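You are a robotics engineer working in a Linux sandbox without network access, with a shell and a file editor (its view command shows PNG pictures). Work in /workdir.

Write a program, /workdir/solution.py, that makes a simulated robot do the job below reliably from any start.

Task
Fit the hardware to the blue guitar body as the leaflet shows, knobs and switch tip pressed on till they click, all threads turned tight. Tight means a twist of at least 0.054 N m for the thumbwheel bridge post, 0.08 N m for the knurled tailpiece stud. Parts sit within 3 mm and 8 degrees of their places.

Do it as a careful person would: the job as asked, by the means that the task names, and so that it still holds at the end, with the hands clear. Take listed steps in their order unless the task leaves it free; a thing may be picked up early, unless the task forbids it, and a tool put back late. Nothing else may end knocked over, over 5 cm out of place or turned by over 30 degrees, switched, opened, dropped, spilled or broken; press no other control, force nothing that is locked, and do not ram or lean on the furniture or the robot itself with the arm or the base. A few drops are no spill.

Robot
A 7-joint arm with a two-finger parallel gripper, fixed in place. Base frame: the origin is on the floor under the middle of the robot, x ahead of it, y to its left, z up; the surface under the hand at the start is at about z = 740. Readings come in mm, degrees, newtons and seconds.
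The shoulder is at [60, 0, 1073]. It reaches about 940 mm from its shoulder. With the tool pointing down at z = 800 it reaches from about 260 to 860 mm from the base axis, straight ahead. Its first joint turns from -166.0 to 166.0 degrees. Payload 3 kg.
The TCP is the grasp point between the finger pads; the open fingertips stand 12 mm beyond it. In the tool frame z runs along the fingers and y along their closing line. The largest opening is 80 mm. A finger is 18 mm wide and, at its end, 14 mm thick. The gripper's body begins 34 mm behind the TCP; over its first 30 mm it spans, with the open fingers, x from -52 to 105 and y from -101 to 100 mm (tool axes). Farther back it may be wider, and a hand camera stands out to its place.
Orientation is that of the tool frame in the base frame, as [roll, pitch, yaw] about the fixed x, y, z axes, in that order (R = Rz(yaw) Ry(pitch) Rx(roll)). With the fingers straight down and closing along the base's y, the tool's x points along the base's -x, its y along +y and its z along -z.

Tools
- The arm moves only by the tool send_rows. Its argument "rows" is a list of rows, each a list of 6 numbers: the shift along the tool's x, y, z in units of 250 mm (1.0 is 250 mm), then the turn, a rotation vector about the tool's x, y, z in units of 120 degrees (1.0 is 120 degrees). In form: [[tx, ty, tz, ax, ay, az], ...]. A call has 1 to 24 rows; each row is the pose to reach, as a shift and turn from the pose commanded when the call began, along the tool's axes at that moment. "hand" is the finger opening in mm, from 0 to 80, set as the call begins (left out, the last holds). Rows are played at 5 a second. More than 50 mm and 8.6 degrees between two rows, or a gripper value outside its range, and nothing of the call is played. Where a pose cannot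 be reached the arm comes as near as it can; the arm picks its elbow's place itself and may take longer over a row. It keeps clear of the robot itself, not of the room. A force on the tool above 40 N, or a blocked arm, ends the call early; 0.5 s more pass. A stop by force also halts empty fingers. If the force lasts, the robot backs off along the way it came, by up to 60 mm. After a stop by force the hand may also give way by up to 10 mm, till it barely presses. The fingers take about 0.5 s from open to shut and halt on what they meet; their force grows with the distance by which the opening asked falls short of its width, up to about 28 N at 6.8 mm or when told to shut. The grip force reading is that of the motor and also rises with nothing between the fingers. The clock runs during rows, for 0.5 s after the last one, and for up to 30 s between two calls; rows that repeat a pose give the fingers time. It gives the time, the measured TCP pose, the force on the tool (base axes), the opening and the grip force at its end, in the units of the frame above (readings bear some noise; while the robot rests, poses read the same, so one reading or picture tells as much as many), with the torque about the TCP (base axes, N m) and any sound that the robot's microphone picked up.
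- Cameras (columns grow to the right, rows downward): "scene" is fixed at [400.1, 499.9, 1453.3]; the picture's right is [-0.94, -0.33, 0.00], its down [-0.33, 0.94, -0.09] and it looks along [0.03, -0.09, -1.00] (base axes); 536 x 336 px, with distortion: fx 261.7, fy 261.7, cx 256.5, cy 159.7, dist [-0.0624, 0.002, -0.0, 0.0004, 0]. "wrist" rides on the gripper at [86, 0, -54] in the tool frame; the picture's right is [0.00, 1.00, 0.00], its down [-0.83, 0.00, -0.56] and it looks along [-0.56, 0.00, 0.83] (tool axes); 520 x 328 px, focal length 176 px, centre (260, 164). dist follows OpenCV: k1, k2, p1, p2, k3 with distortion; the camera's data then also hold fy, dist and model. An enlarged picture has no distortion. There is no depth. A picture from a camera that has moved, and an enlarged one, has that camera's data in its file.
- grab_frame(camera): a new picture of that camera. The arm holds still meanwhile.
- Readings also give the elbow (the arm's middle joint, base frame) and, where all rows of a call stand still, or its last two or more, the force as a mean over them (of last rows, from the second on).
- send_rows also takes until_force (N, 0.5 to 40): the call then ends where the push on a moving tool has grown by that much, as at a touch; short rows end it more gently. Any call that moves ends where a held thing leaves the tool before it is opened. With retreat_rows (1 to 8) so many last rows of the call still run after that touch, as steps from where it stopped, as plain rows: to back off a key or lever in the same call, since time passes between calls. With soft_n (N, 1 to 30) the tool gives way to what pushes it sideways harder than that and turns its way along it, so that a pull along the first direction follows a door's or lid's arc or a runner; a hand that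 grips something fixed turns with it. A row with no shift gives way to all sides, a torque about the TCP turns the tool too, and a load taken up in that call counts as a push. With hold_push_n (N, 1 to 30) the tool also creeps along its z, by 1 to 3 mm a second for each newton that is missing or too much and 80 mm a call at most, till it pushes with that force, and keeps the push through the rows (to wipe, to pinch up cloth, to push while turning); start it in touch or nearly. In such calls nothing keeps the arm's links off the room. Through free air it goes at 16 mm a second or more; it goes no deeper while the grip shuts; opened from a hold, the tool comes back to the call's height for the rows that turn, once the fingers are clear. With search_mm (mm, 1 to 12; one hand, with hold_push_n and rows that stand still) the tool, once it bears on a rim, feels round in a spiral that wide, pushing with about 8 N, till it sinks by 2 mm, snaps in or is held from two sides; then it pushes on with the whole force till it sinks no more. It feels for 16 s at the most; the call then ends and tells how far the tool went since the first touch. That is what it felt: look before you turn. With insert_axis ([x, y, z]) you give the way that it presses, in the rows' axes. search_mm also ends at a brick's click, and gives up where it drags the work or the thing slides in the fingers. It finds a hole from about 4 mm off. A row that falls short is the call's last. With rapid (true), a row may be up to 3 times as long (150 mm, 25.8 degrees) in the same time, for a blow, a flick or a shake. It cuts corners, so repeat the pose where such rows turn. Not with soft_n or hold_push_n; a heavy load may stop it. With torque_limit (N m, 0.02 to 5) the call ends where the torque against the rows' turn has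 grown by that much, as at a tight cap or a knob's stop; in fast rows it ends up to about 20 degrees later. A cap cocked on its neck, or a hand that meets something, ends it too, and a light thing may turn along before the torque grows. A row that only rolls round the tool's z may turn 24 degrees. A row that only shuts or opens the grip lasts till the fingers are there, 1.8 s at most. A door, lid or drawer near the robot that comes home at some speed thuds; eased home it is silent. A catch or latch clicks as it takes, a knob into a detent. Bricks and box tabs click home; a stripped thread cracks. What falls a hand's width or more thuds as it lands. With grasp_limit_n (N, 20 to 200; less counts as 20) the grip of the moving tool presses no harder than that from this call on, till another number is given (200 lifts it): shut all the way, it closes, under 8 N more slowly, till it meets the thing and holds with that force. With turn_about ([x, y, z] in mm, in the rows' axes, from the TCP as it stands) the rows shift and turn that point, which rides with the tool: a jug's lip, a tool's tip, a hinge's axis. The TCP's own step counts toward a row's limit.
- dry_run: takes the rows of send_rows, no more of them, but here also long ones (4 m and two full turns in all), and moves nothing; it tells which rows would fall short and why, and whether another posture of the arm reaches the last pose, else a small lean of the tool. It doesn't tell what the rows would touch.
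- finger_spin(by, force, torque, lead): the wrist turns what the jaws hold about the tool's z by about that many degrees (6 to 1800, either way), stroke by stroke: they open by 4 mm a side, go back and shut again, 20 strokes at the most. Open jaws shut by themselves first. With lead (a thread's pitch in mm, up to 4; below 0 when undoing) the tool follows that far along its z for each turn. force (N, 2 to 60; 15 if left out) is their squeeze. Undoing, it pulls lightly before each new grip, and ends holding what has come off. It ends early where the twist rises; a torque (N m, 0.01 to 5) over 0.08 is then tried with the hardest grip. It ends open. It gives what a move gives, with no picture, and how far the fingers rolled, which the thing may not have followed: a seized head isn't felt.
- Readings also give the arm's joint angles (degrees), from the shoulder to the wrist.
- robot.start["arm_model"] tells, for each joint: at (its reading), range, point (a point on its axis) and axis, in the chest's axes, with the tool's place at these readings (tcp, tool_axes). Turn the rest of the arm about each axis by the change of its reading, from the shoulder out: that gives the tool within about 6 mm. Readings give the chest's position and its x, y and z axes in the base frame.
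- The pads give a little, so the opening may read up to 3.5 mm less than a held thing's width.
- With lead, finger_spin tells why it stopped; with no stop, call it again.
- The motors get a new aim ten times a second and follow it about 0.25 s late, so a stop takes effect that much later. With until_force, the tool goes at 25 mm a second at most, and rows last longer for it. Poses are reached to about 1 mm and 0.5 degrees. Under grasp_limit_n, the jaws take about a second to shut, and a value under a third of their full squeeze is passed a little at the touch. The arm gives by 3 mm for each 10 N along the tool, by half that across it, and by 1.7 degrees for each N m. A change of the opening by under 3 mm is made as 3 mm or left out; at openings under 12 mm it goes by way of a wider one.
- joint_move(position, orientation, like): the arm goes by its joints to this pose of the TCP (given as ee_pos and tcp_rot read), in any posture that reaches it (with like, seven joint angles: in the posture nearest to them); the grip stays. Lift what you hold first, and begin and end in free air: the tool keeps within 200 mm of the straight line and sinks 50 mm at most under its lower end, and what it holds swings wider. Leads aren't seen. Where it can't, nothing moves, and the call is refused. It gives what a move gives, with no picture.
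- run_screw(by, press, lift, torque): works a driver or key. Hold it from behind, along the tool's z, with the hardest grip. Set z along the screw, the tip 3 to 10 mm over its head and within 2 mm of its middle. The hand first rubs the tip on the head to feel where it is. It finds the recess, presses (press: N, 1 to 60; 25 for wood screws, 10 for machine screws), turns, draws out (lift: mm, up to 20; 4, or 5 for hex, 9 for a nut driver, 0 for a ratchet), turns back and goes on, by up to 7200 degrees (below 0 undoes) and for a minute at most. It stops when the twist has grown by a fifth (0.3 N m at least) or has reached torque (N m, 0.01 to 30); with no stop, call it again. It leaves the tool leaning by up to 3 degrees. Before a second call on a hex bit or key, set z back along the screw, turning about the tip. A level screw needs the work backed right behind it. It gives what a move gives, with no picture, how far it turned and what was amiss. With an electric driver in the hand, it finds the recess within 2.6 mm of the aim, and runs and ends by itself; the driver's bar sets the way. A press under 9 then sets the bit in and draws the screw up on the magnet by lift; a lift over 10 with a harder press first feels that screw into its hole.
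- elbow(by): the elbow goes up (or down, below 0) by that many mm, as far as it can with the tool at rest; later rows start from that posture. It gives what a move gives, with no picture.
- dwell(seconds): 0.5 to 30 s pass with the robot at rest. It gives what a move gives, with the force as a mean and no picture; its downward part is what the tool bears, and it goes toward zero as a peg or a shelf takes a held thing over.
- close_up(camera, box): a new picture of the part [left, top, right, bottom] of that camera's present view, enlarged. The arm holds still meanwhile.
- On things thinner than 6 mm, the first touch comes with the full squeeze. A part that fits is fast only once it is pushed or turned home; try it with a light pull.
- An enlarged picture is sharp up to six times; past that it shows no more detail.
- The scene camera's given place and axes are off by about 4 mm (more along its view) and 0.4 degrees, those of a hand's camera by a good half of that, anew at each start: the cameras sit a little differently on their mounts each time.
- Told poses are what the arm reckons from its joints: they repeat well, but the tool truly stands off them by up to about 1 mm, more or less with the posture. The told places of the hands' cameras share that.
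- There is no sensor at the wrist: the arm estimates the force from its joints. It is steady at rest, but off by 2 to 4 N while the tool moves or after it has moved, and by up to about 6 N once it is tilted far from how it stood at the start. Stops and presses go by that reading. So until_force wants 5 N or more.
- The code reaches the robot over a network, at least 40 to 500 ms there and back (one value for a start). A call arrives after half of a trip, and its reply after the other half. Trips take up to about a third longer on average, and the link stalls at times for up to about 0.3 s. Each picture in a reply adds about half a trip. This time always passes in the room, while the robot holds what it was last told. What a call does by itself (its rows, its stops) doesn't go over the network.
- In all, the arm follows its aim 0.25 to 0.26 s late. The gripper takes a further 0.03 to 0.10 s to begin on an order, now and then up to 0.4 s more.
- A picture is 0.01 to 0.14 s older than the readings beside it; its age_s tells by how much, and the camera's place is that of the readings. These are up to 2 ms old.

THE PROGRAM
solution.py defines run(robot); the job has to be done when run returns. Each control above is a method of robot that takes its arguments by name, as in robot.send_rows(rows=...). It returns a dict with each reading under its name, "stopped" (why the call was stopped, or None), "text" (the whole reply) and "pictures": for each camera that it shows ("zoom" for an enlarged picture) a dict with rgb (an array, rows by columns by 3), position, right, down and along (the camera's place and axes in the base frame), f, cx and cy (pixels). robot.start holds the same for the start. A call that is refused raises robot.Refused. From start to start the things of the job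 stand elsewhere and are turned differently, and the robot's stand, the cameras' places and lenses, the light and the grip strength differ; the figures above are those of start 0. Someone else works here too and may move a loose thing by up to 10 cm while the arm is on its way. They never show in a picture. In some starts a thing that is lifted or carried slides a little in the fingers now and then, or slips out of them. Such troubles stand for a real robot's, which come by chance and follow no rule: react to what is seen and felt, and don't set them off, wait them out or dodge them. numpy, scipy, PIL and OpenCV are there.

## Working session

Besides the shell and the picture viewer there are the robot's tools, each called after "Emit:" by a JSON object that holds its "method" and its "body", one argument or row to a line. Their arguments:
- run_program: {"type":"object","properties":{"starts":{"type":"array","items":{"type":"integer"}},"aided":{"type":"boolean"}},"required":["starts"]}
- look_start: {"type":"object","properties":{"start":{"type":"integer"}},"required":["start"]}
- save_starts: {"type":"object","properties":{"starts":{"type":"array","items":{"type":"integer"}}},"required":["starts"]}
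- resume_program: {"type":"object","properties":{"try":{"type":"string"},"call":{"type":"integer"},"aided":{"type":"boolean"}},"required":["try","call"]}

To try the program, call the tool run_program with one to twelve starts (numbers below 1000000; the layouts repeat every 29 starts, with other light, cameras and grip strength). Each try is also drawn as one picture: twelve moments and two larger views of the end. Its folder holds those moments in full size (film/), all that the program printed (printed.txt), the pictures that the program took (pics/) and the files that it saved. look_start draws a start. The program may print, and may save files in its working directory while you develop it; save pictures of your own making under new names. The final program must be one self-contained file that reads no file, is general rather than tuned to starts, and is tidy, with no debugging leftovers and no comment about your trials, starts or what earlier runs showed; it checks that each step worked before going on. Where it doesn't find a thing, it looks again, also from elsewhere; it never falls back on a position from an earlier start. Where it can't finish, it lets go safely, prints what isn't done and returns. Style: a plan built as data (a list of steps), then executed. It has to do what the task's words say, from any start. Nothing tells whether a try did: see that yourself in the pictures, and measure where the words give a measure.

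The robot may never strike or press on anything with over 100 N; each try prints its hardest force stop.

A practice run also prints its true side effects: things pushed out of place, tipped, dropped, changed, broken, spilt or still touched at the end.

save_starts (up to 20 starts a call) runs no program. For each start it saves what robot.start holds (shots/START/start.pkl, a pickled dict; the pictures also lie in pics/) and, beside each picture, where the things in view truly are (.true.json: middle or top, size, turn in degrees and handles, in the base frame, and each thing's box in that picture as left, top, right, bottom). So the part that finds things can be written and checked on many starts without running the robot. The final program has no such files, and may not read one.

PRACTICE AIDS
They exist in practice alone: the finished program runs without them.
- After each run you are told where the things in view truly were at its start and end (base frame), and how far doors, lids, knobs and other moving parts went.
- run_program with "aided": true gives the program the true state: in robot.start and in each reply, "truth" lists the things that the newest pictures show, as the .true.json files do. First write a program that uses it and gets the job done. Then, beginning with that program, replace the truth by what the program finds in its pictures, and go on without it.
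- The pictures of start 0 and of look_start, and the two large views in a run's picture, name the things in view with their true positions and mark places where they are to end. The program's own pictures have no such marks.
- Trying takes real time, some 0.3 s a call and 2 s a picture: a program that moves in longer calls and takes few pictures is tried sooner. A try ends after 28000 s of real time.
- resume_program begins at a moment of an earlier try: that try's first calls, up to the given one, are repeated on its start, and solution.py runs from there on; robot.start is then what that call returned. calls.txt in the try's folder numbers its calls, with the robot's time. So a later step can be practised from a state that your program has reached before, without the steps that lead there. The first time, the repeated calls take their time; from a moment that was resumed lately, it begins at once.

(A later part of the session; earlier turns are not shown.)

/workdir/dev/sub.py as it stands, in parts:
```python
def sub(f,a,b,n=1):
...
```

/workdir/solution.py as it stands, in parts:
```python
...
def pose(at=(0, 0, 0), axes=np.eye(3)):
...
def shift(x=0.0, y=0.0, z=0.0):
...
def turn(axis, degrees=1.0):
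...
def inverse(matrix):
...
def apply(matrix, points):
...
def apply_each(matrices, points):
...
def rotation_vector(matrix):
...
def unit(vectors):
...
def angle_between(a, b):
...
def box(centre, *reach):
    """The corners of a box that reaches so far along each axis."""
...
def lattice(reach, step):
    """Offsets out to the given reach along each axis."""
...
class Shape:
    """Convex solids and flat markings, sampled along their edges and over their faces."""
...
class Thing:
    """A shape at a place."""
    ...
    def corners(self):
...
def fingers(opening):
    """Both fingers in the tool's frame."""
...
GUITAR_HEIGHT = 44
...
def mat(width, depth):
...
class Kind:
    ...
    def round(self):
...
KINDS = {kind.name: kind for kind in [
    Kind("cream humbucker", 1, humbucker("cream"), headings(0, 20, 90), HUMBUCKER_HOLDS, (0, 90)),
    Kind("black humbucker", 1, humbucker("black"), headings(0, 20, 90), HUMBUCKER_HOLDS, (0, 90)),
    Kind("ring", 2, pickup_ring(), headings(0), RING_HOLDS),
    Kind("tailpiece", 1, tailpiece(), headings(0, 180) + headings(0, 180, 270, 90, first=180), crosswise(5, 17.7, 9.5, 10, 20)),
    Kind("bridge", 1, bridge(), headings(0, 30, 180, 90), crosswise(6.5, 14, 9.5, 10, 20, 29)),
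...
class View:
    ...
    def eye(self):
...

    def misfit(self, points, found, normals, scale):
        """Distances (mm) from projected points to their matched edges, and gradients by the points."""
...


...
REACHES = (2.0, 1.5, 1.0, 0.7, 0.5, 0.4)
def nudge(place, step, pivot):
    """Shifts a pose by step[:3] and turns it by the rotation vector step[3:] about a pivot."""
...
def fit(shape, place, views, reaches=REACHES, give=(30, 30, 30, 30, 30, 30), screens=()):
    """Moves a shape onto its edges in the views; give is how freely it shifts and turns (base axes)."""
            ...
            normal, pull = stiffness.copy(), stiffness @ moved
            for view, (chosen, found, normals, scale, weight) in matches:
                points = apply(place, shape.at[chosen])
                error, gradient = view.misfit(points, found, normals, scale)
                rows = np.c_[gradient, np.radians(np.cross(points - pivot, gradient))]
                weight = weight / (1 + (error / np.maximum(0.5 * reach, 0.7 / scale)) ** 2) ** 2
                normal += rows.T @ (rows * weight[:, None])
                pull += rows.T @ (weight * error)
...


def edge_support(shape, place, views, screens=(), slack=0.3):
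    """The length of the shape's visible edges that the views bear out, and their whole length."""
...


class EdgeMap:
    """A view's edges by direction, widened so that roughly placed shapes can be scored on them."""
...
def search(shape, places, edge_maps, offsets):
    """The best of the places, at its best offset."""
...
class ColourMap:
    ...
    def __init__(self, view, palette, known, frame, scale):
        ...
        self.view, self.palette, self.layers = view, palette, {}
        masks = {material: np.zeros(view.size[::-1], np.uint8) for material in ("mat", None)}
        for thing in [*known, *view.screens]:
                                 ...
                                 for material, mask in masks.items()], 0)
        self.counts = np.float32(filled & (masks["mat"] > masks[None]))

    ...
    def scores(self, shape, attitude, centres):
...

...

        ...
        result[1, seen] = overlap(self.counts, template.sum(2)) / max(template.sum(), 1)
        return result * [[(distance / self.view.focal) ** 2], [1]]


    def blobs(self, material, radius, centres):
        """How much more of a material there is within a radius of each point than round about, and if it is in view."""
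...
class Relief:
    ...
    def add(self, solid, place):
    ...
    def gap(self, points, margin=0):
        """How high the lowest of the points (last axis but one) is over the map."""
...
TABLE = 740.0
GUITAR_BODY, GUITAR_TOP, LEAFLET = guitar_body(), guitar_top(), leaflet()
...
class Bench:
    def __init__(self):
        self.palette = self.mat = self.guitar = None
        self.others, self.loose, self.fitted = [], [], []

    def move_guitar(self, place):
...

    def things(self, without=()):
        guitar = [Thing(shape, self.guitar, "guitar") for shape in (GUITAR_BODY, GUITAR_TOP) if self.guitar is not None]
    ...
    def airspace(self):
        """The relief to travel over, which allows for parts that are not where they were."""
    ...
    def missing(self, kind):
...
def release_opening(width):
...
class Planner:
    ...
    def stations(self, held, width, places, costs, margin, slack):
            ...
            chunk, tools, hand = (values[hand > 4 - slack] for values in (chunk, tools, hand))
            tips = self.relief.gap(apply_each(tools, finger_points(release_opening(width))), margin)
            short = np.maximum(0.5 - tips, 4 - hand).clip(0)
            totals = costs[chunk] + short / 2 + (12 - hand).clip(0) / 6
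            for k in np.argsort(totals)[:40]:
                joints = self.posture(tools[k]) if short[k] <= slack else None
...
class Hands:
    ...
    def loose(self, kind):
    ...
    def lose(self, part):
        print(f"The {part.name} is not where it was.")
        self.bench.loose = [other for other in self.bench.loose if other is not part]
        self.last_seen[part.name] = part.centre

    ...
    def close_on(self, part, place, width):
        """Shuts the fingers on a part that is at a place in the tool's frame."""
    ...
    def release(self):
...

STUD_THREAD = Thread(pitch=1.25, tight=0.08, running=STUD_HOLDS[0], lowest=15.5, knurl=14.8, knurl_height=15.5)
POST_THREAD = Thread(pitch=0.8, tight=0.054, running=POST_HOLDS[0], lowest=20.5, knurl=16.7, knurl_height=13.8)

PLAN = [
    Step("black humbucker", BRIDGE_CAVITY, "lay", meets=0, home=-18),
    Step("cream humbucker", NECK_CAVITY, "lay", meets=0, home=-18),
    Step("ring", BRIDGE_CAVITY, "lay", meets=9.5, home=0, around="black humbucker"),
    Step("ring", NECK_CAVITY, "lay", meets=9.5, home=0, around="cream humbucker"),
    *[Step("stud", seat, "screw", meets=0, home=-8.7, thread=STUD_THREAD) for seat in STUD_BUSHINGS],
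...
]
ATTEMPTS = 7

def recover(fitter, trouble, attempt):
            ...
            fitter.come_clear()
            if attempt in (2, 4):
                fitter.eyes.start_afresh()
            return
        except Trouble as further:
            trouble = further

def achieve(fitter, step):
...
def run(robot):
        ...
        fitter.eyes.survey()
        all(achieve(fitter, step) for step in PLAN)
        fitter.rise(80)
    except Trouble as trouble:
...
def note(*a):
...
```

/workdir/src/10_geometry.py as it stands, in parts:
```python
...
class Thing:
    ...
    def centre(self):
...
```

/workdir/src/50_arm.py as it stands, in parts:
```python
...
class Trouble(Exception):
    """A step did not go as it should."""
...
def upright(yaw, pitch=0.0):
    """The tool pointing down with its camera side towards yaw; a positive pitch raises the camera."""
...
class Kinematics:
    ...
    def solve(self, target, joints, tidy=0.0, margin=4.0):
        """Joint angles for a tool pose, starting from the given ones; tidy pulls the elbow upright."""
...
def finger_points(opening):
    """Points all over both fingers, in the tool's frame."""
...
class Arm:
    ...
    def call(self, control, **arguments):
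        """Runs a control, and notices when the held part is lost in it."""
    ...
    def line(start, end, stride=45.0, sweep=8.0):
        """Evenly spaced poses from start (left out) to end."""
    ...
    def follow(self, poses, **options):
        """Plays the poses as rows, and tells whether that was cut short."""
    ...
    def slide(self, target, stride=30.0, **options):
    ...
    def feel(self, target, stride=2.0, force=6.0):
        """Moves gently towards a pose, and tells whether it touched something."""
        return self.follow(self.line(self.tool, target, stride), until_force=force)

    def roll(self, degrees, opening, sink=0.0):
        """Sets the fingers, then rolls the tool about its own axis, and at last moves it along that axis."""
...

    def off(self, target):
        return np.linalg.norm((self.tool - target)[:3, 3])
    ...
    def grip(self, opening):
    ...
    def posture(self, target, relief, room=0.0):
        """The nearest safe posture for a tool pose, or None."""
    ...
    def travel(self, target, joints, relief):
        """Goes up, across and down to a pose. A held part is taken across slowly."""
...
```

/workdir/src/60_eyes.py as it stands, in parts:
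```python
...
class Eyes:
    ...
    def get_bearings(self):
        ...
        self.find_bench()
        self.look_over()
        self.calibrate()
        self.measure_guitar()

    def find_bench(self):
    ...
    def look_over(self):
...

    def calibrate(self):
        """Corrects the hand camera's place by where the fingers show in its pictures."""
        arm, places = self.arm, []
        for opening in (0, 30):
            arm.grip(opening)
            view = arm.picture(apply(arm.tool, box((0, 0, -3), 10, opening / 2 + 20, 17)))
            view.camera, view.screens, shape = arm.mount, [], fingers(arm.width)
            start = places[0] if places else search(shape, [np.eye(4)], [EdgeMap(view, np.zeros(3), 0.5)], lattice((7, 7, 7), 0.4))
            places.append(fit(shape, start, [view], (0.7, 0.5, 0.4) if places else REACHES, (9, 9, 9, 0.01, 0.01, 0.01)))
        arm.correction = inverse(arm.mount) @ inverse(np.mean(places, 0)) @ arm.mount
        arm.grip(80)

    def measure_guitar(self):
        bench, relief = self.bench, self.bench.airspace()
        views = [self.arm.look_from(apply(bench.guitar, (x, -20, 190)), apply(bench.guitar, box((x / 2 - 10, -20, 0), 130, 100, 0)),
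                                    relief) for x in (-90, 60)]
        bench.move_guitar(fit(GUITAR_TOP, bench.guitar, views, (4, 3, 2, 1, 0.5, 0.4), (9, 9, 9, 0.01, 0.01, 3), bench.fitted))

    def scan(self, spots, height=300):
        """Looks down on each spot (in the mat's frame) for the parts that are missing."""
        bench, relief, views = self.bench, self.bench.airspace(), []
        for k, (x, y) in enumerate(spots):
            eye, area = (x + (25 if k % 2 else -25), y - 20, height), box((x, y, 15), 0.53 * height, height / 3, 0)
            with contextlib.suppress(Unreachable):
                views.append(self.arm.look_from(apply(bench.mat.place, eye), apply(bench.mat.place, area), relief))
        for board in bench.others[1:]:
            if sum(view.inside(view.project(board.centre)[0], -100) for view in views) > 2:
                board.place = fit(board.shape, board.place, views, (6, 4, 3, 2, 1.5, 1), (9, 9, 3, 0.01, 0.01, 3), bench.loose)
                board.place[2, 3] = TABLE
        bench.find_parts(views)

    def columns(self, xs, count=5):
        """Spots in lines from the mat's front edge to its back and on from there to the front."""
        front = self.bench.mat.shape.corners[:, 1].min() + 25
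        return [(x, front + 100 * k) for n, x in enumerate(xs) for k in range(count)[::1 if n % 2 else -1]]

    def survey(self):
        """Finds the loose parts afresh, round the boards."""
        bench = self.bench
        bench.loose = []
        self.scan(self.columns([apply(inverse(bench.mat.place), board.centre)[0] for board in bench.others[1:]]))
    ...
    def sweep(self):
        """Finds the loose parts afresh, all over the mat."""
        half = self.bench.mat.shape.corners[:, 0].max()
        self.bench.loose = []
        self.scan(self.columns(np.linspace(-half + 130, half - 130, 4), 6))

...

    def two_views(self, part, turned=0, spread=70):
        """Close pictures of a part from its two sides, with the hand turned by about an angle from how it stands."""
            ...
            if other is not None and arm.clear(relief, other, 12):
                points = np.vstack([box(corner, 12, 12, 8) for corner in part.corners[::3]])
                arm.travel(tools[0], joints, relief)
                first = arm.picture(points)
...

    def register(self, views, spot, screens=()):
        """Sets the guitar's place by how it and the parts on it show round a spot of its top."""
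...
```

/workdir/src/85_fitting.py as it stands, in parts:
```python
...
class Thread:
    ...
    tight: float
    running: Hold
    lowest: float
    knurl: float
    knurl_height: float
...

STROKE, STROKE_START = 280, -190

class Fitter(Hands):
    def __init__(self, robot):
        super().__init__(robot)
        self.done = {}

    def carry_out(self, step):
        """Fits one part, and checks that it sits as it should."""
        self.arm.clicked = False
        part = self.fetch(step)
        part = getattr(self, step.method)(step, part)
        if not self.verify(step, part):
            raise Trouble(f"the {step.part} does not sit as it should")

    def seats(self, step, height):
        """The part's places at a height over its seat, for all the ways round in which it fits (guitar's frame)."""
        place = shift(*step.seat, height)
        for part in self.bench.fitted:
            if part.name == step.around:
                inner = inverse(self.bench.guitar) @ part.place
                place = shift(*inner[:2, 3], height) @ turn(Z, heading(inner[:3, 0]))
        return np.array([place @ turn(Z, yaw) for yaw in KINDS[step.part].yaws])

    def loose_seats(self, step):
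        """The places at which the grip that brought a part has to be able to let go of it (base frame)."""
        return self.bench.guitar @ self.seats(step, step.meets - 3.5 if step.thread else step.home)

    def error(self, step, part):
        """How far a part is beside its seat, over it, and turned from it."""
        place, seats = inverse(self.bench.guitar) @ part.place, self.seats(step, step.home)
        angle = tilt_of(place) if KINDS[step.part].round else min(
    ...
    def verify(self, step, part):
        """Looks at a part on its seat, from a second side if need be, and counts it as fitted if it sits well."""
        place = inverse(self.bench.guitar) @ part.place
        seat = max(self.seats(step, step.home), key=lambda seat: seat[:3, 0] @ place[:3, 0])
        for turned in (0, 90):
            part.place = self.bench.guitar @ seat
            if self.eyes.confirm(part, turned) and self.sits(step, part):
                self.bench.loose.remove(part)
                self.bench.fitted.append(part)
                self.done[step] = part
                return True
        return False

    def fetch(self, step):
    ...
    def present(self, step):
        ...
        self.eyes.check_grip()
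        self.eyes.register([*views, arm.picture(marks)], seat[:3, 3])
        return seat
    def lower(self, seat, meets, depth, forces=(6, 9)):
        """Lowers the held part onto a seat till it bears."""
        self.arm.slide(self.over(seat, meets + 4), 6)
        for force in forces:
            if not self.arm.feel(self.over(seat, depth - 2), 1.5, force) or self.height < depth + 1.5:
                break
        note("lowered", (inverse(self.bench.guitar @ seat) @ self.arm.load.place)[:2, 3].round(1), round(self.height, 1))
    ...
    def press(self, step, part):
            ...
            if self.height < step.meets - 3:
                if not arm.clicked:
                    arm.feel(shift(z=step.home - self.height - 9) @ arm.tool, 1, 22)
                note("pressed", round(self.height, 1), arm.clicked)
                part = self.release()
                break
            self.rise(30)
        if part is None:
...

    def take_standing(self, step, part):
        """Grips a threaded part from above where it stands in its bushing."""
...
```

View /tmp/o.png

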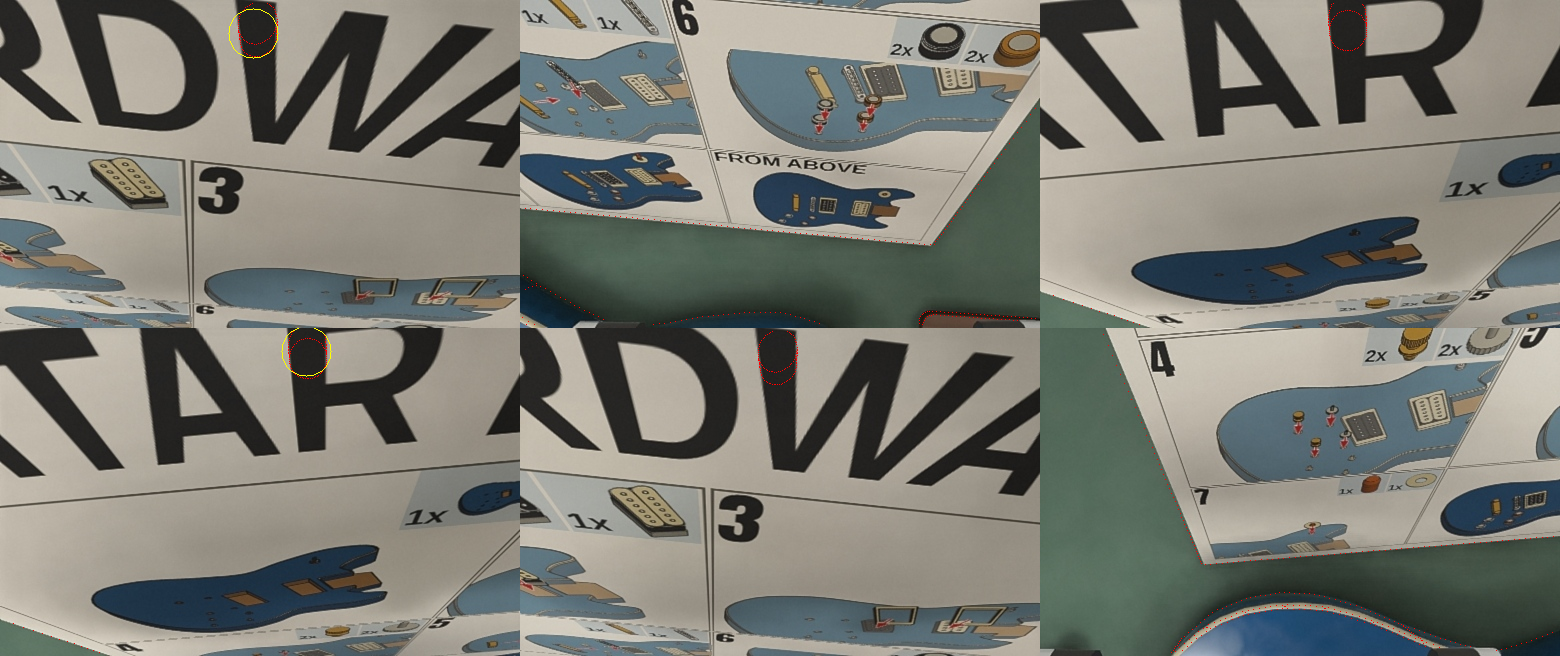

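```bash
cd /workdir && cp -r src /tmp/src_015 && cat dev/sub.py dev/build.sh && cat > /tmp/e.py <<'E'
exec(open('/workdir/dev/sub.py').read())
# --- vision: shared residuals, joint calibration
sub(30,'''    def misfit(self, points, found, normals, scale):''','''    def residuals(self, thing, match, reach):
        """For the matched samples of a thing: their places, errors, gradients and weights."""
        chosen, found, normals, scale, weight = match
        points = apply(thing.place, thing.shape.at[chosen])
        error, gradient = self.misfit(points, found, normals, scale)
        return points, error, gradient, weight / (1 + (error / np.maximum(0.5 * reach, 0.7 / scale)) ** 2) ** 2

    def misfit(self, points, found, normals, scale):''')
sub(30,'''            for view, (chosen, found, normals, scale, weight) in matches:
                points = apply(place, shape.at[chosen])
                error, gradient = view.misfit(points, found, normals, scale)
                rows = np.c_[gradient, np.radians(np.cross(points - pivot, gradient))]
                weight = weight / (1 + (error / np.maximum(0.5 * reach, 0.7 / scale)) ** 2) ** 2
''','''            for view, match in matches:
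                points, error, gradient, weight = view.residuals(Thing(shape, place), match, reach)
                rows = np.c_[gradient, np.radians(np.cross(points - pivot, gradient))]
''')
sub(30,'''def edge_support(''','''def fit_camera(sights, unknown):
    """The change of a camera's place that best fits pairs of a view and a thing in it. One thing moves as well."""
    stiffness = np.diag(0.2 / np.square((3, 3, 5, 0.3, 0.3, 0.3, 9, 9, 9, 0.01, 0.01, 3)))
    change, moved = np.eye(4), np.zeros(12)
    for reach in (2.5, *REACHES):
        matches = [(view, thing, view.match(thing.shape, thing.place, reach)) for view, thing in sights]
        for _ in range(3):
            normal, pull = stiffness.copy(), stiffness @ moved
            for view, thing, match in matches:
                points, error, gradient, weight = view.residuals(thing, match, reach)
                by_eye, by_thing = (np.radians(np.cross(points - pivot, gradient)) for pivot in (view.eye, thing.centre))
                axes, free = view.camera[:3, :3], thing is unknown
                rows = np.c_[-gradient @ axes, -by_eye @ axes, free * gradient, free * by_thing]
                normal += rows.T @ (rows * weight[:, None])
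                pull += rows.T @ (weight * error)
            step = -np.linalg.solve(normal, pull)
            moved, motion = moved + step, pose(step[:3]) @ turn(step[3:6])
            change, unknown.place = change @ motion, nudge(unknown.place, step[6:], unknown.centre)
            for view, _ in sights:
                view.camera = view.camera @ motion
    return change


def edge_support(''')
sub(35,'''for material in ("mat", None)}''','''for material in ("mat", "paper", None)}''')
sub(35,'''(masks["mat"] > masks[None]))''','''(masks["mat"] > masks[None] + cv2.dilate(masks["paper"], brush, iterations=3)))''')
sub(35,'''** 2], [1]]


    def blobs''','''** 2], [1]]

    def blobs''')
# --- bench
sub(40,'''        self.palette = self.mat = self.guitar = None
''','''        self.palette = self.mat = self.guitar = None
        self.top = TABLE + GUITAR_HEIGHT
''')
sub(40,'''    def things(self, without=()):''','''    def remove(self, part):
        self.loose, self.fitted = ([other for other in parts if other is not part] for parts in (self.loose, self.fitted))

    def things(self, without=()):''')
# --- eyes
sub(60,'''        self.look_over()
        self.calibrate()
        self.measure_guitar()
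''','''        self.look_over()
        self.calibrate()
''')
s=open('/workdir/src/60_eyes.py').read()
a=s.index('    def calibrate(self):'); b=s.index('    def scan(self')
s=s[:a]+'''    def calibrate(self):
        """Corrects the hand camera's place by how it sees the fingers, and the guitar from several sides."""
        arm, bench, relief = self.arm, self.bench, self.bench.airspace()
        sights = []
        for opening in (0, 30):
            arm.grip(opening)
            view = arm.picture(apply(arm.tool, box((0, 0, -3), 10, opening / 2 + 20, 17)))
            view.camera, view.screens, shape = arm.mount @ arm.correction, [], fingers(arm.width)
            if not sights:
                place = search(shape, [np.eye(4)], [EdgeMap(view, np.zeros(3), 0.5)], lattice((7, 7, 9), 0.4))
                view.camera = inverse(fit(shape, place, [view], give=(9, 9, 9, 0.01, 0.01, 0.01))) @ view.camera
                arm.correction = inverse(arm.mount) @ view.camera
            sights.append((view, Thing(shape, np.eye(4))))
        arm.grip(80)
        views = self.measure_guitar()
        for yaw in (0, 120, 240):
            tool = bench.guitar @ shift(-70, -30, 70) @ upright(yaw)
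            joints = arm.posture(tool, relief, 12)
            if joints is not None:
                arm.travel(tool, joints, relief)
                views.append(arm.picture(apply(bench.guitar, box((-70, -30, 0), 60, 70, 0))))
        top = Thing(GUITAR_TOP, bench.guitar)
        arm.correction = arm.correction @ fit_camera(sights + [(view, top) for view in views], top)
        bench.guitar, bench.top = top.place, top.place[2, 3]
        note("camera", arm.correction[:3, 3].round(2), rotation_vector(arm.correction).round(2), bench.guitar[:3, 3].round(1), [tuple(np.round(edge_support(t.shape, t.place, [v]))) for v, t in sights + [(view, top) for view in views]])

    def measure_guitar(self):
        """Measures where the guitar lies, and gives the views that show it."""
        bench, relief = self.bench, self.bench.airspace()
        views = [self.arm.look_from(apply(bench.guitar, (x, -20, 190)), apply(bench.guitar, box((x / 2 - 10, -20, 0), 130, 100, 0)),
                                    relief) for x in (-90, 60)]
        marks, screens = self.marks()
        place = search(marks, [bench.guitar @ turn(Z, yaw) for yaw in range(-3, 4)],
                       [EdgeMap(view, bench.guitar[:3, 3], 1.5) for view in views], lattice((12, 12, 0), 1.0))
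        bench.move_guitar(fit(marks, place, views, (3, *REACHES), (9, 9, 9, 0.01, 0.01, 3), screens))
        note("measured", bench.guitar[:3, 3].round(1), np.round(edge_support(marks, bench.guitar, views, screens)))
        return views

    def marks(self, guide=None, without=None):
        """What is fast on the guitar, with a guiding part, as one shape; and the things that may hide some of it."""
        bench = self.bench
        fast = [part for part in bench.fitted if (KINDS[part.name].round or part.name == guide) and part is not without]
        solids, markings = [(solid.points, None) for solid in GUITAR_TOP.solids], list(GUITAR_TOP.markings)
        for part in (part.moved(inverse(bench.guitar)) for part in fast):
            solids += [(apply(part.place, solid.points), None) for solid in part.shape.solids]
            markings += [(apply(part.place, outline), normal, None) for outline, normal, _ in part.shape.markings]
        others = [part for part in bench.fitted + bench.loose if part not in fast]
        return Shape(solids, markings), [*others, Thing(UNDER_THE_TOP, bench.guitar @ shift(z=-4))]

'''+s[b:]
a=s.index('    def register(self'); 
s=s[:a]+'''    def register(self, views, spot, guide=None, without=None):
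        """Sets the guitar's place by how its marks show round a spot of its top, if enough of them are in view."""
        bench = self.bench
        marks, screens = self.marks(guide, without)
        start = shift(z=bench.top - bench.guitar[2, 3]) @ bench.guitar
        for _ in range(2):
            place = fit(marks, start, views, give=(3, 3, 0.25, 0.01, 0.01, 0.3), screens=screens)
            borne, whole = edge_support(marks, place, views, screens)
            note("register", (apply(inverse(bench.guitar) @ place, spot) - spot).round(2), round(borne), round(whole))
            if whole < 40:
                return None
            if borne > 0.25 * whole:
                return bench.move_guitar(place)
            start = search(marks, [start], [EdgeMap(view, apply(start, spot), 1.0) for view in views], lattice((12, 12, 0), 0.7))
        raise Trouble("the guitar is not where it was")

    def confirm(self, part, turned):
        """Measures a part that should be on its seat, and tells whether it shows there."""
        bench = self.bench
        seat = inverse(bench.guitar) @ part.place
        views = self.two_views(part, turned, 60, 45)
        with contextlib.suppress(Trouble):
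            self.register(views, seat[:3, 3], without=part)
        part.place = bench.guitar @ seat
        screens = [*bench.screens(part.centre, part.shape.radius, [part]), Thing(UNDER_THE_TOP, bench.guitar)]
        start = search(part.shape, [part.place], [EdgeMap(view, part.centre, 0.6) for view in views], lattice((2, 2, 6), 0.5))
        options = []
        for place in (part.place, start):
            place = fit(part.shape, place, views, REACHES[1:], (3, 3, 3, 2, 2, 0.01 if KINDS[part.name].round else 3), screens)
            options.append((*edge_support(part.shape, place, views, screens), place))
        borne, whole, part.place = max(options, key=lambda option: option[0] - 0.3 * option[1])
        note("confirm", part.name, ((inverse(bench.guitar) @ part.place)[:3, 3] - seat[:3, 3]).round(1), rotation_vector(inverse(bench.guitar @ seat) @ part.place).round(1), round(borne), round(whole))
        return borne > 0.3 * whole
'''
open('/workdir/src/60_eyes.py','w').write(s)
sub(60,'''    def two_views(self, part, turned=0, spread=70):''','''    def two_views(self, part, turned, spread, margin=12):''')
sub(60,'''box(corner, 12, 12, 8) for corner in part.corners[::3]])
                arm.travel''','''box(corner, margin, margin, 8) for corner in part.corners[::3]])
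                arm.travel''')
sub(60,'''        """Finds the loose parts afresh, all over the mat."""
        half = self.bench.mat.shape.corners[:, 0].max()
        self.bench.loose = []
''','''        """Looks all over the mat for the parts that are missing."""
        half = self.bench.mat.shape.corners[:, 0].max()
''')
# --- arm
sub(50,'''        """Moves gently towards a pose, and tells whether it touched something."""
        return self.follow(self.line(self.tool, target, stride), until_force=force)
''','''        """Moves gently towards a pose, and tells whether it touched something. It ends without a push."""
        way = unit((target - self.tool)[:3, 3])
        touched = self.follow(self.line(self.tool, target, stride), until_force=force)
        short = way @ (target - self.tool)[:3, 3]
        if not touched and short > 1.0:
            self.follow([pose((0.3 - short) * way) @ self.tool])
        return touched
''')
s=open('/workdir/src/50_arm.py').read()
a=s.index('    def roll(self'); b=s.index('    def off(self')
s=s[:a]+'''    def roll(self, degrees, opening, pace=8):
        """Sets the fingers, then rolls the tool about its own axis by pace degrees a row."""
        for _ in range(3):
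            start, angles = self.tool, np.linspace(0, degrees, min(int(abs(degrees) / pace) + 2, 24))
            rows = [[0.0, 0.0, 0.0, 0.0, 0.0, float(angle / 120)] for angle in angles]
            if not self.call("send_rows", rows=rows, hand=float(opening))["stopped"]:
                return
            degrees -= (rotation_vector(inverse(start) @ self.tool)[2] - degrees / 2 + 180) % 360 - 180 + degrees / 2
        raise Trouble(f"the wrist was stopped ({self.reading['stopped']})")

'''+s[b:]
open('/workdir/src/50_arm.py','w').write(s)
# --- grasp: prefer roomy ways round at a seat
sub(70,'''            tips = self.relief.gap(apply_each(tools, finger_points(release_opening(width))), margin)
            short = np.maximum(0.5 - tips, 4 - hand).clip(0)
            totals = costs[chunk] + short / 2 + (12 - hand).clip(0) / 6
''','''            points = apply_each(tools, finger_points(release_opening(width)))
            tips, round_about = self.relief.gap(points, margin), self.relief.gap(points, 5)
            short = np.maximum(0.5 - tips, 4 - hand).clip(0)
            totals = costs[chunk] + short / 2 + (12 - hand).clip(0) / 6 + (tips.clip(max=1) - round_about).clip(0, 2) / 4
''')
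# --- hands
sub(80,'''        self.bench.loose = [other for other in self.bench.loose if other is not part]
''','''        self.bench.remove(part)
''')
sub(80,'''        self.bench.loose.remove(part)
''','''        self.bench.remove(part)
''')
# --- fitting
sub(85,'''    running: Hold
    lowest: float
''','''    running: Hold
    running_height: float
''')
sub(85,'''        self.done = {}
''','''        self.seated, self.done = {}, set()
''')
sub(85,'''        self.arm.clicked = False
        part = self.fetch(step)
        part = getattr(self, step.method)(step, part)
        if not self.verify(step, part):
            raise Trouble(f"the {step.part} does not sit as it should")
''','''        self.arm.clicked = False
        part = getattr(self, step.method)(step, self.seated.get(step) or self.fetch(step))
        if not self.verify(step, part):
            raise Trouble(f"the {step.part} does not sit as it should")
        self.count_in(step, part)
        self.done.add(step)

    def count_in(self, step, part):
        """Notes that a part is on its seat and moves with the guitar."""
        self.bench.remove(part)
        self.bench.fitted.append(part)
        self.seated[step] = part

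    def still_sits(self, step):
        """Looks at a fitted part again, and counts it as loose if it has come off its seat."""
        part = self.seated[step]
        if not self.verify(step, part):
            self.done.remove(step)
            self.bench.remove(self.seated.pop(step))
            self.bench.loose.append(part)
        return step in self.done
''')
sub(85,'''        """Looks at a part on its seat, from a second side if need be, and counts it as fitted if it sits well."""
        place = inverse(self.bench.guitar) @ part.place
        seat = max(self.seats(step, step.home), key=lambda seat: seat[:3, 0] @ place[:3, 0])
        for turned in (0, 90):
            part.place = self.bench.guitar @ seat
            if self.eyes.confirm(part, turned) and self.sits(step, part):
                self.bench.loose.remove(part)
                self.bench.fitted.append(part)
                self.done[step] = part
                return True
        return False
''','''        """Looks at a part on its seat, from further sides if need be, and tells whether it sits well."""
        place = inverse(self.bench.guitar) @ part.place
        seat = max(self.seats(step, step.home), key=lambda seat: seat[:3, 0] @ place[:3, 0])
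        for turned in (0, 90, 120):
            part.place = self.bench.guitar @ seat
            if self.eyes.confirm(part, turned) and self.sits(step, part):
                return True
        return False
''')
sub(85,'''self.eyes.register([*views, arm.picture(marks)], seat[:3, 3])''','''self.eyes.register([*views, arm.picture(marks)], seat[:3, 3], step.around)''')
sub(85,'''        self.arm.slide(self.over(seat, meets + 4), 6)
        for force in forces:
            if not self.arm.feel(self.over(seat, depth - 2), 1.5, force) or self.height < depth + 1.5:
''','''        self.arm.feel(self.over(seat, meets + 4), 4, 9)
        for force in forces:
            if not self.arm.feel(self.over(seat, depth - 4), 1.5, force) or self.height < depth + 1.5:
''')
sub(85,'''        if not arm.clicked:
            self.press_from_above(step, part)
        return part
''','''        if not arm.clicked:
            self.press_from_above(step, part)
        if arm.clicked:
            self.count_in(step, part)
        return part
''')
s=open('/workdir/src/85_fitting.py').read()
a=s.index('    def take_standing(self')
s=s[:a]+'''    def reach_down(self, step, height, opening, **wishes):
        """Lowers the open fingers round a part on its seat, and gives the tool's pose there."""
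        tool = self.bench.guitar @ shift(z=-28) @ self.come_over(step, height + 28, opening, **wishes)
        for force in (7, 9):
            if not self.arm.feel(tool, 2.5, force) or self.arm.off(tool) < 2.5:
                return tool
        raise Trouble(f"the fingers met something on their way to the {step.part}")

    def screw(self, step, part):
        """Starts a threaded part in its bushing, runs it down and turns it tight."""
        if step not in self.seated:
            part = self.start_thread(step, part)
            self.count_in(step, part)
        for _ in range(3):
            self.run_down(step, max(self.error(step, part)[1], 0) + 1.7)
            part.place = self.bench.guitar @ shift(*step.seat, step.home)
            if self.tighten(step, part):
                return part
        raise Trouble(f"the {step.part} does not come tight")

    def start_thread(self, step, part):
        """Turns a part into its bushing till the thread holds it. A slanting grip is first changed for an upright one."""
        arm, hold = self.arm, step.thread.running
        for attempt in range(4):
            if part is None:
                self.lower(self.present(step), step.meets, step.meets - 4.5, (6, 7))
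                if attempt:
                    self.feel_round()
                if angle_between(arm.tool[:3, 2], -Z) > 4 or abs(arm.joints[6] - STROKE_START) > 25:
                    part = self.release()
            if part:
                bottom = np.clip(self.error(step, part)[1] + step.home, step.home, step.meets)
                height = max(bottom + hold.at[2] + hold.depth, step.thread.running_height)
                self.reach_down(step, height, hold.width + 12, wrist=STROKE_START)
                self.close_on(part, inverse(arm.tool) @ self.bench.guitar @ shift(*step.seat, bottom), hold.width)
            if self.thread_takes():
                self.held_width = hold.width
                return self.release()
            part = None
            self.rise(30)
        raise Trouble(f"the thread of the {step.part} does not take")

    def thread_takes(self):
        """Turns the held part under a light push, and tries it with a light pull."""
        arm = self.arm
        arm.call("send_rows", rows=[[0.0] * 6] * 6, hold_push_n=4.5)
        for _ in range(2):
            arm.roll(STROKE / 2, 0)
        before = arm.tool[2, 3]
        arm.call("send_rows", rows=[[0.0, 0.0, -step / 250, 0.0, 0.0, 0.0] for step in (2.0, 4.0)])
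        rise = arm.tool[2, 3] - before
        note("pull", round(rise, 1), arm.reading["contact_force"])
        arm.call("send_rows", rows=[[0.0, 0.0, 3.0 / 250, 0.0, 0.0, 0.0]])
        return rise < 1.3

    def run_down(self, step, travel):
        """Spins a started part down by so many mm, or till the fingers slip on it."""
        arm, thread = self.arm, step.thread
        opening = max(thread.running.width + 8, 12)
        tool = self.reach_down(step, thread.running_height, opening, wrist=STROKE_START)
        for stroke in range(int(np.ceil(travel / (thread.pitch * STROKE / 360)))):
            if stroke:
                arm.roll(-STROKE, opening, 22)
            if arm.off(tool) > 0.7:
                arm.slide(tool)
            arm.roll(STROKE, 0, 15)
            note("stroke", apply(inverse(self.bench.guitar), arm.tool[:3, 3]).round(1), arm.reading["contact_force"], arm.width)
            if abs(arm.width - thread.running.width) > 3:
                raise Trouble(f"the fingers missed the {step.part}")
        arm.grip(opening)
        self.rise(25)

    def roomiest(self, step, part, height, opening):
        """The yaws at which the open fingers have the most room to roll 20 degrees each way round a seated part."""
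        relief, yaws = self.bench.relief([part]), np.arange(0, 360, 5)
        tools = np.array([self.bench.guitar @ shift(*step.seat, height) @ upright(yaw) for yaw in yaws])
        points = apply_each(tools, finger_points(opening))
        crowding = ndimage.maximum_filter1d(sum(relief.gap(points, margin) < 0 for margin in range(6)), 9, mode="wrap")
        return yaws[crowding == crowding.min()]

    def tighten(self, step, part):
        """Turns a part by its knurl till the fingers slip, and tells whether the twist has reached its measure."""
        arm, thread = self.arm, step.thread
        opening = thread.knurl + 6
        yaws = self.roomiest(step, part, thread.knurl_height, opening) + 20
        tool = self.reach_down(step, thread.knurl_height, opening, yaws=yaws, wrist=-65)
        for _ in range(2):
            arm.roll(40, 0)
            if abs(arm.width - thread.knurl) > 3:
                raise Trouble(f"the fingers missed the {step.part}")
            arm.roll(-40, opening)
        arm.roll(10, opening)
        stopped = arm.call("finger_spin", by=20, force=60, torque=1.15 * thread.tight, lead=thread.pitch)["stopped"]
        note("twist", stopped, arm.reading.get("fingers rolled"))
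        arm.slide(tool, 5, hand=opening)
        arm.roll(40, 0)
        arm.grip(opening)
        self.rise(30)
        return "twist" in str(stopped)
'''
s=s.replace('STROKE, STROKE_START = 280, -190','STROKE, STROKE_START = 280, -190')
open('/workdir/src/85_fitting.py','w').write(s)
sub(90,'lowest=15.5','running_height=18.5'); sub(90,'lowest=20.5','running_height=23.3')
sub(90,'''            if attempt in (2, 4):
                fitter.eyes.start_afresh()
''','''            if attempt in (2, 4):
                fitter.eyes.start_afresh()
            elif attempt:
                fitter.eyes.measure_guitar()
''')
sub(90,'''        all(achieve(fitter, step) for step in PLAN)
''','''        if all(achieve(fitter, step) for step in PLAN):
            all(fitter.still_sits(step) or achieve(fitter, step) for step in PLAN if step.part in EASILY_SHIFTED)
''')
sub(90,'''ATTEMPTS = 7''','''EASILY_SHIFTED = "ring", "bridge", "tailpiece"
ATTEMPTS = 7''')
E
python /tmp/e.py && sh dev/build.sh && python -m pyflakes solution.py 2>/dev/null | head
```

```text
def sub(f,a,b,n=1):
    f='/workdir/src/'+[x for x in __import__('os').listdir('/workdir/src') if x.startswith(str(f))][0]
    s=open(f).read(); assert s.count(a)>=1,(f,a); open(f,'w').write(s.replace(a,b) if n==0 else s.replace(a,b,n))
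cd /workdir; cat src/*.py dev/devrun.py $1 > solution.py; python -c "import solution" && python -m pyflakes solution.py 2>/dev/null; wc -l solution.py
2439 solution.py
```

```bash
cd /workdir && cat > /tmp/e.py <<'E'
exec(open('/workdir/dev/sub.py').read())
sub(85,'''                self.held_width = hold.width
''','')
sub(85,'''                if angle_between(arm.tool[:3, 2], -Z) > 4 or abs(arm.joints[6] - STROKE_START) > 25:
''','''                if (angle_between(arm.tool[:3, 2], -Z) > 4 or abs(arm.joints[6] - STROKE_START) > 25
                        or self.held_width != hold.width):
''')
sub(50,'''        """Sets the fingers, then rolls the tool about its own axis by pace degrees a row."""
''','''        """Sets the fingers, then rolls the tool by pace degrees a row, about the held part's axis or its own."""
        options = {"turn_about": [*map(float, self.held.centre[:2]), 0.0]} if self.held else {}
''')
sub(50,'''hand=float(opening))["stopped"]:
                return
''','''hand=float(opening), **options)["stopped"]:
                return
''')
sub(90,'''            elif attempt:
''','''            else:
''')
E
python /tmp/e.py && sh dev/build.sh && cat > dev/sum.sh <<'E'
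#!/bin/sh
# sum.sh RUN : one line per start with steps reached and troubles
for d in $(ls -d /workdir/runs/$1_start* | sort -V); do
 echo "== ${d##*/} $(grep -E 'END' $d/notes.txt) stops40: $(grep -c 'limit at 40' $d/mycalls.txt)"
 awk '/STEP/{s=$5} /PRINT|CRASH/{n=$1" "$2; $1=$2=$3=$4=""; printf "  %s s%s%s\n", n, s, $0}' $d/notes.txt | sed 's/  */ /g; s/Trouble: //' | cut -c1-130 | head -${2:-12}
done
E
chmod +x dev/sum.sh
```

```text
2440 solution.py
```

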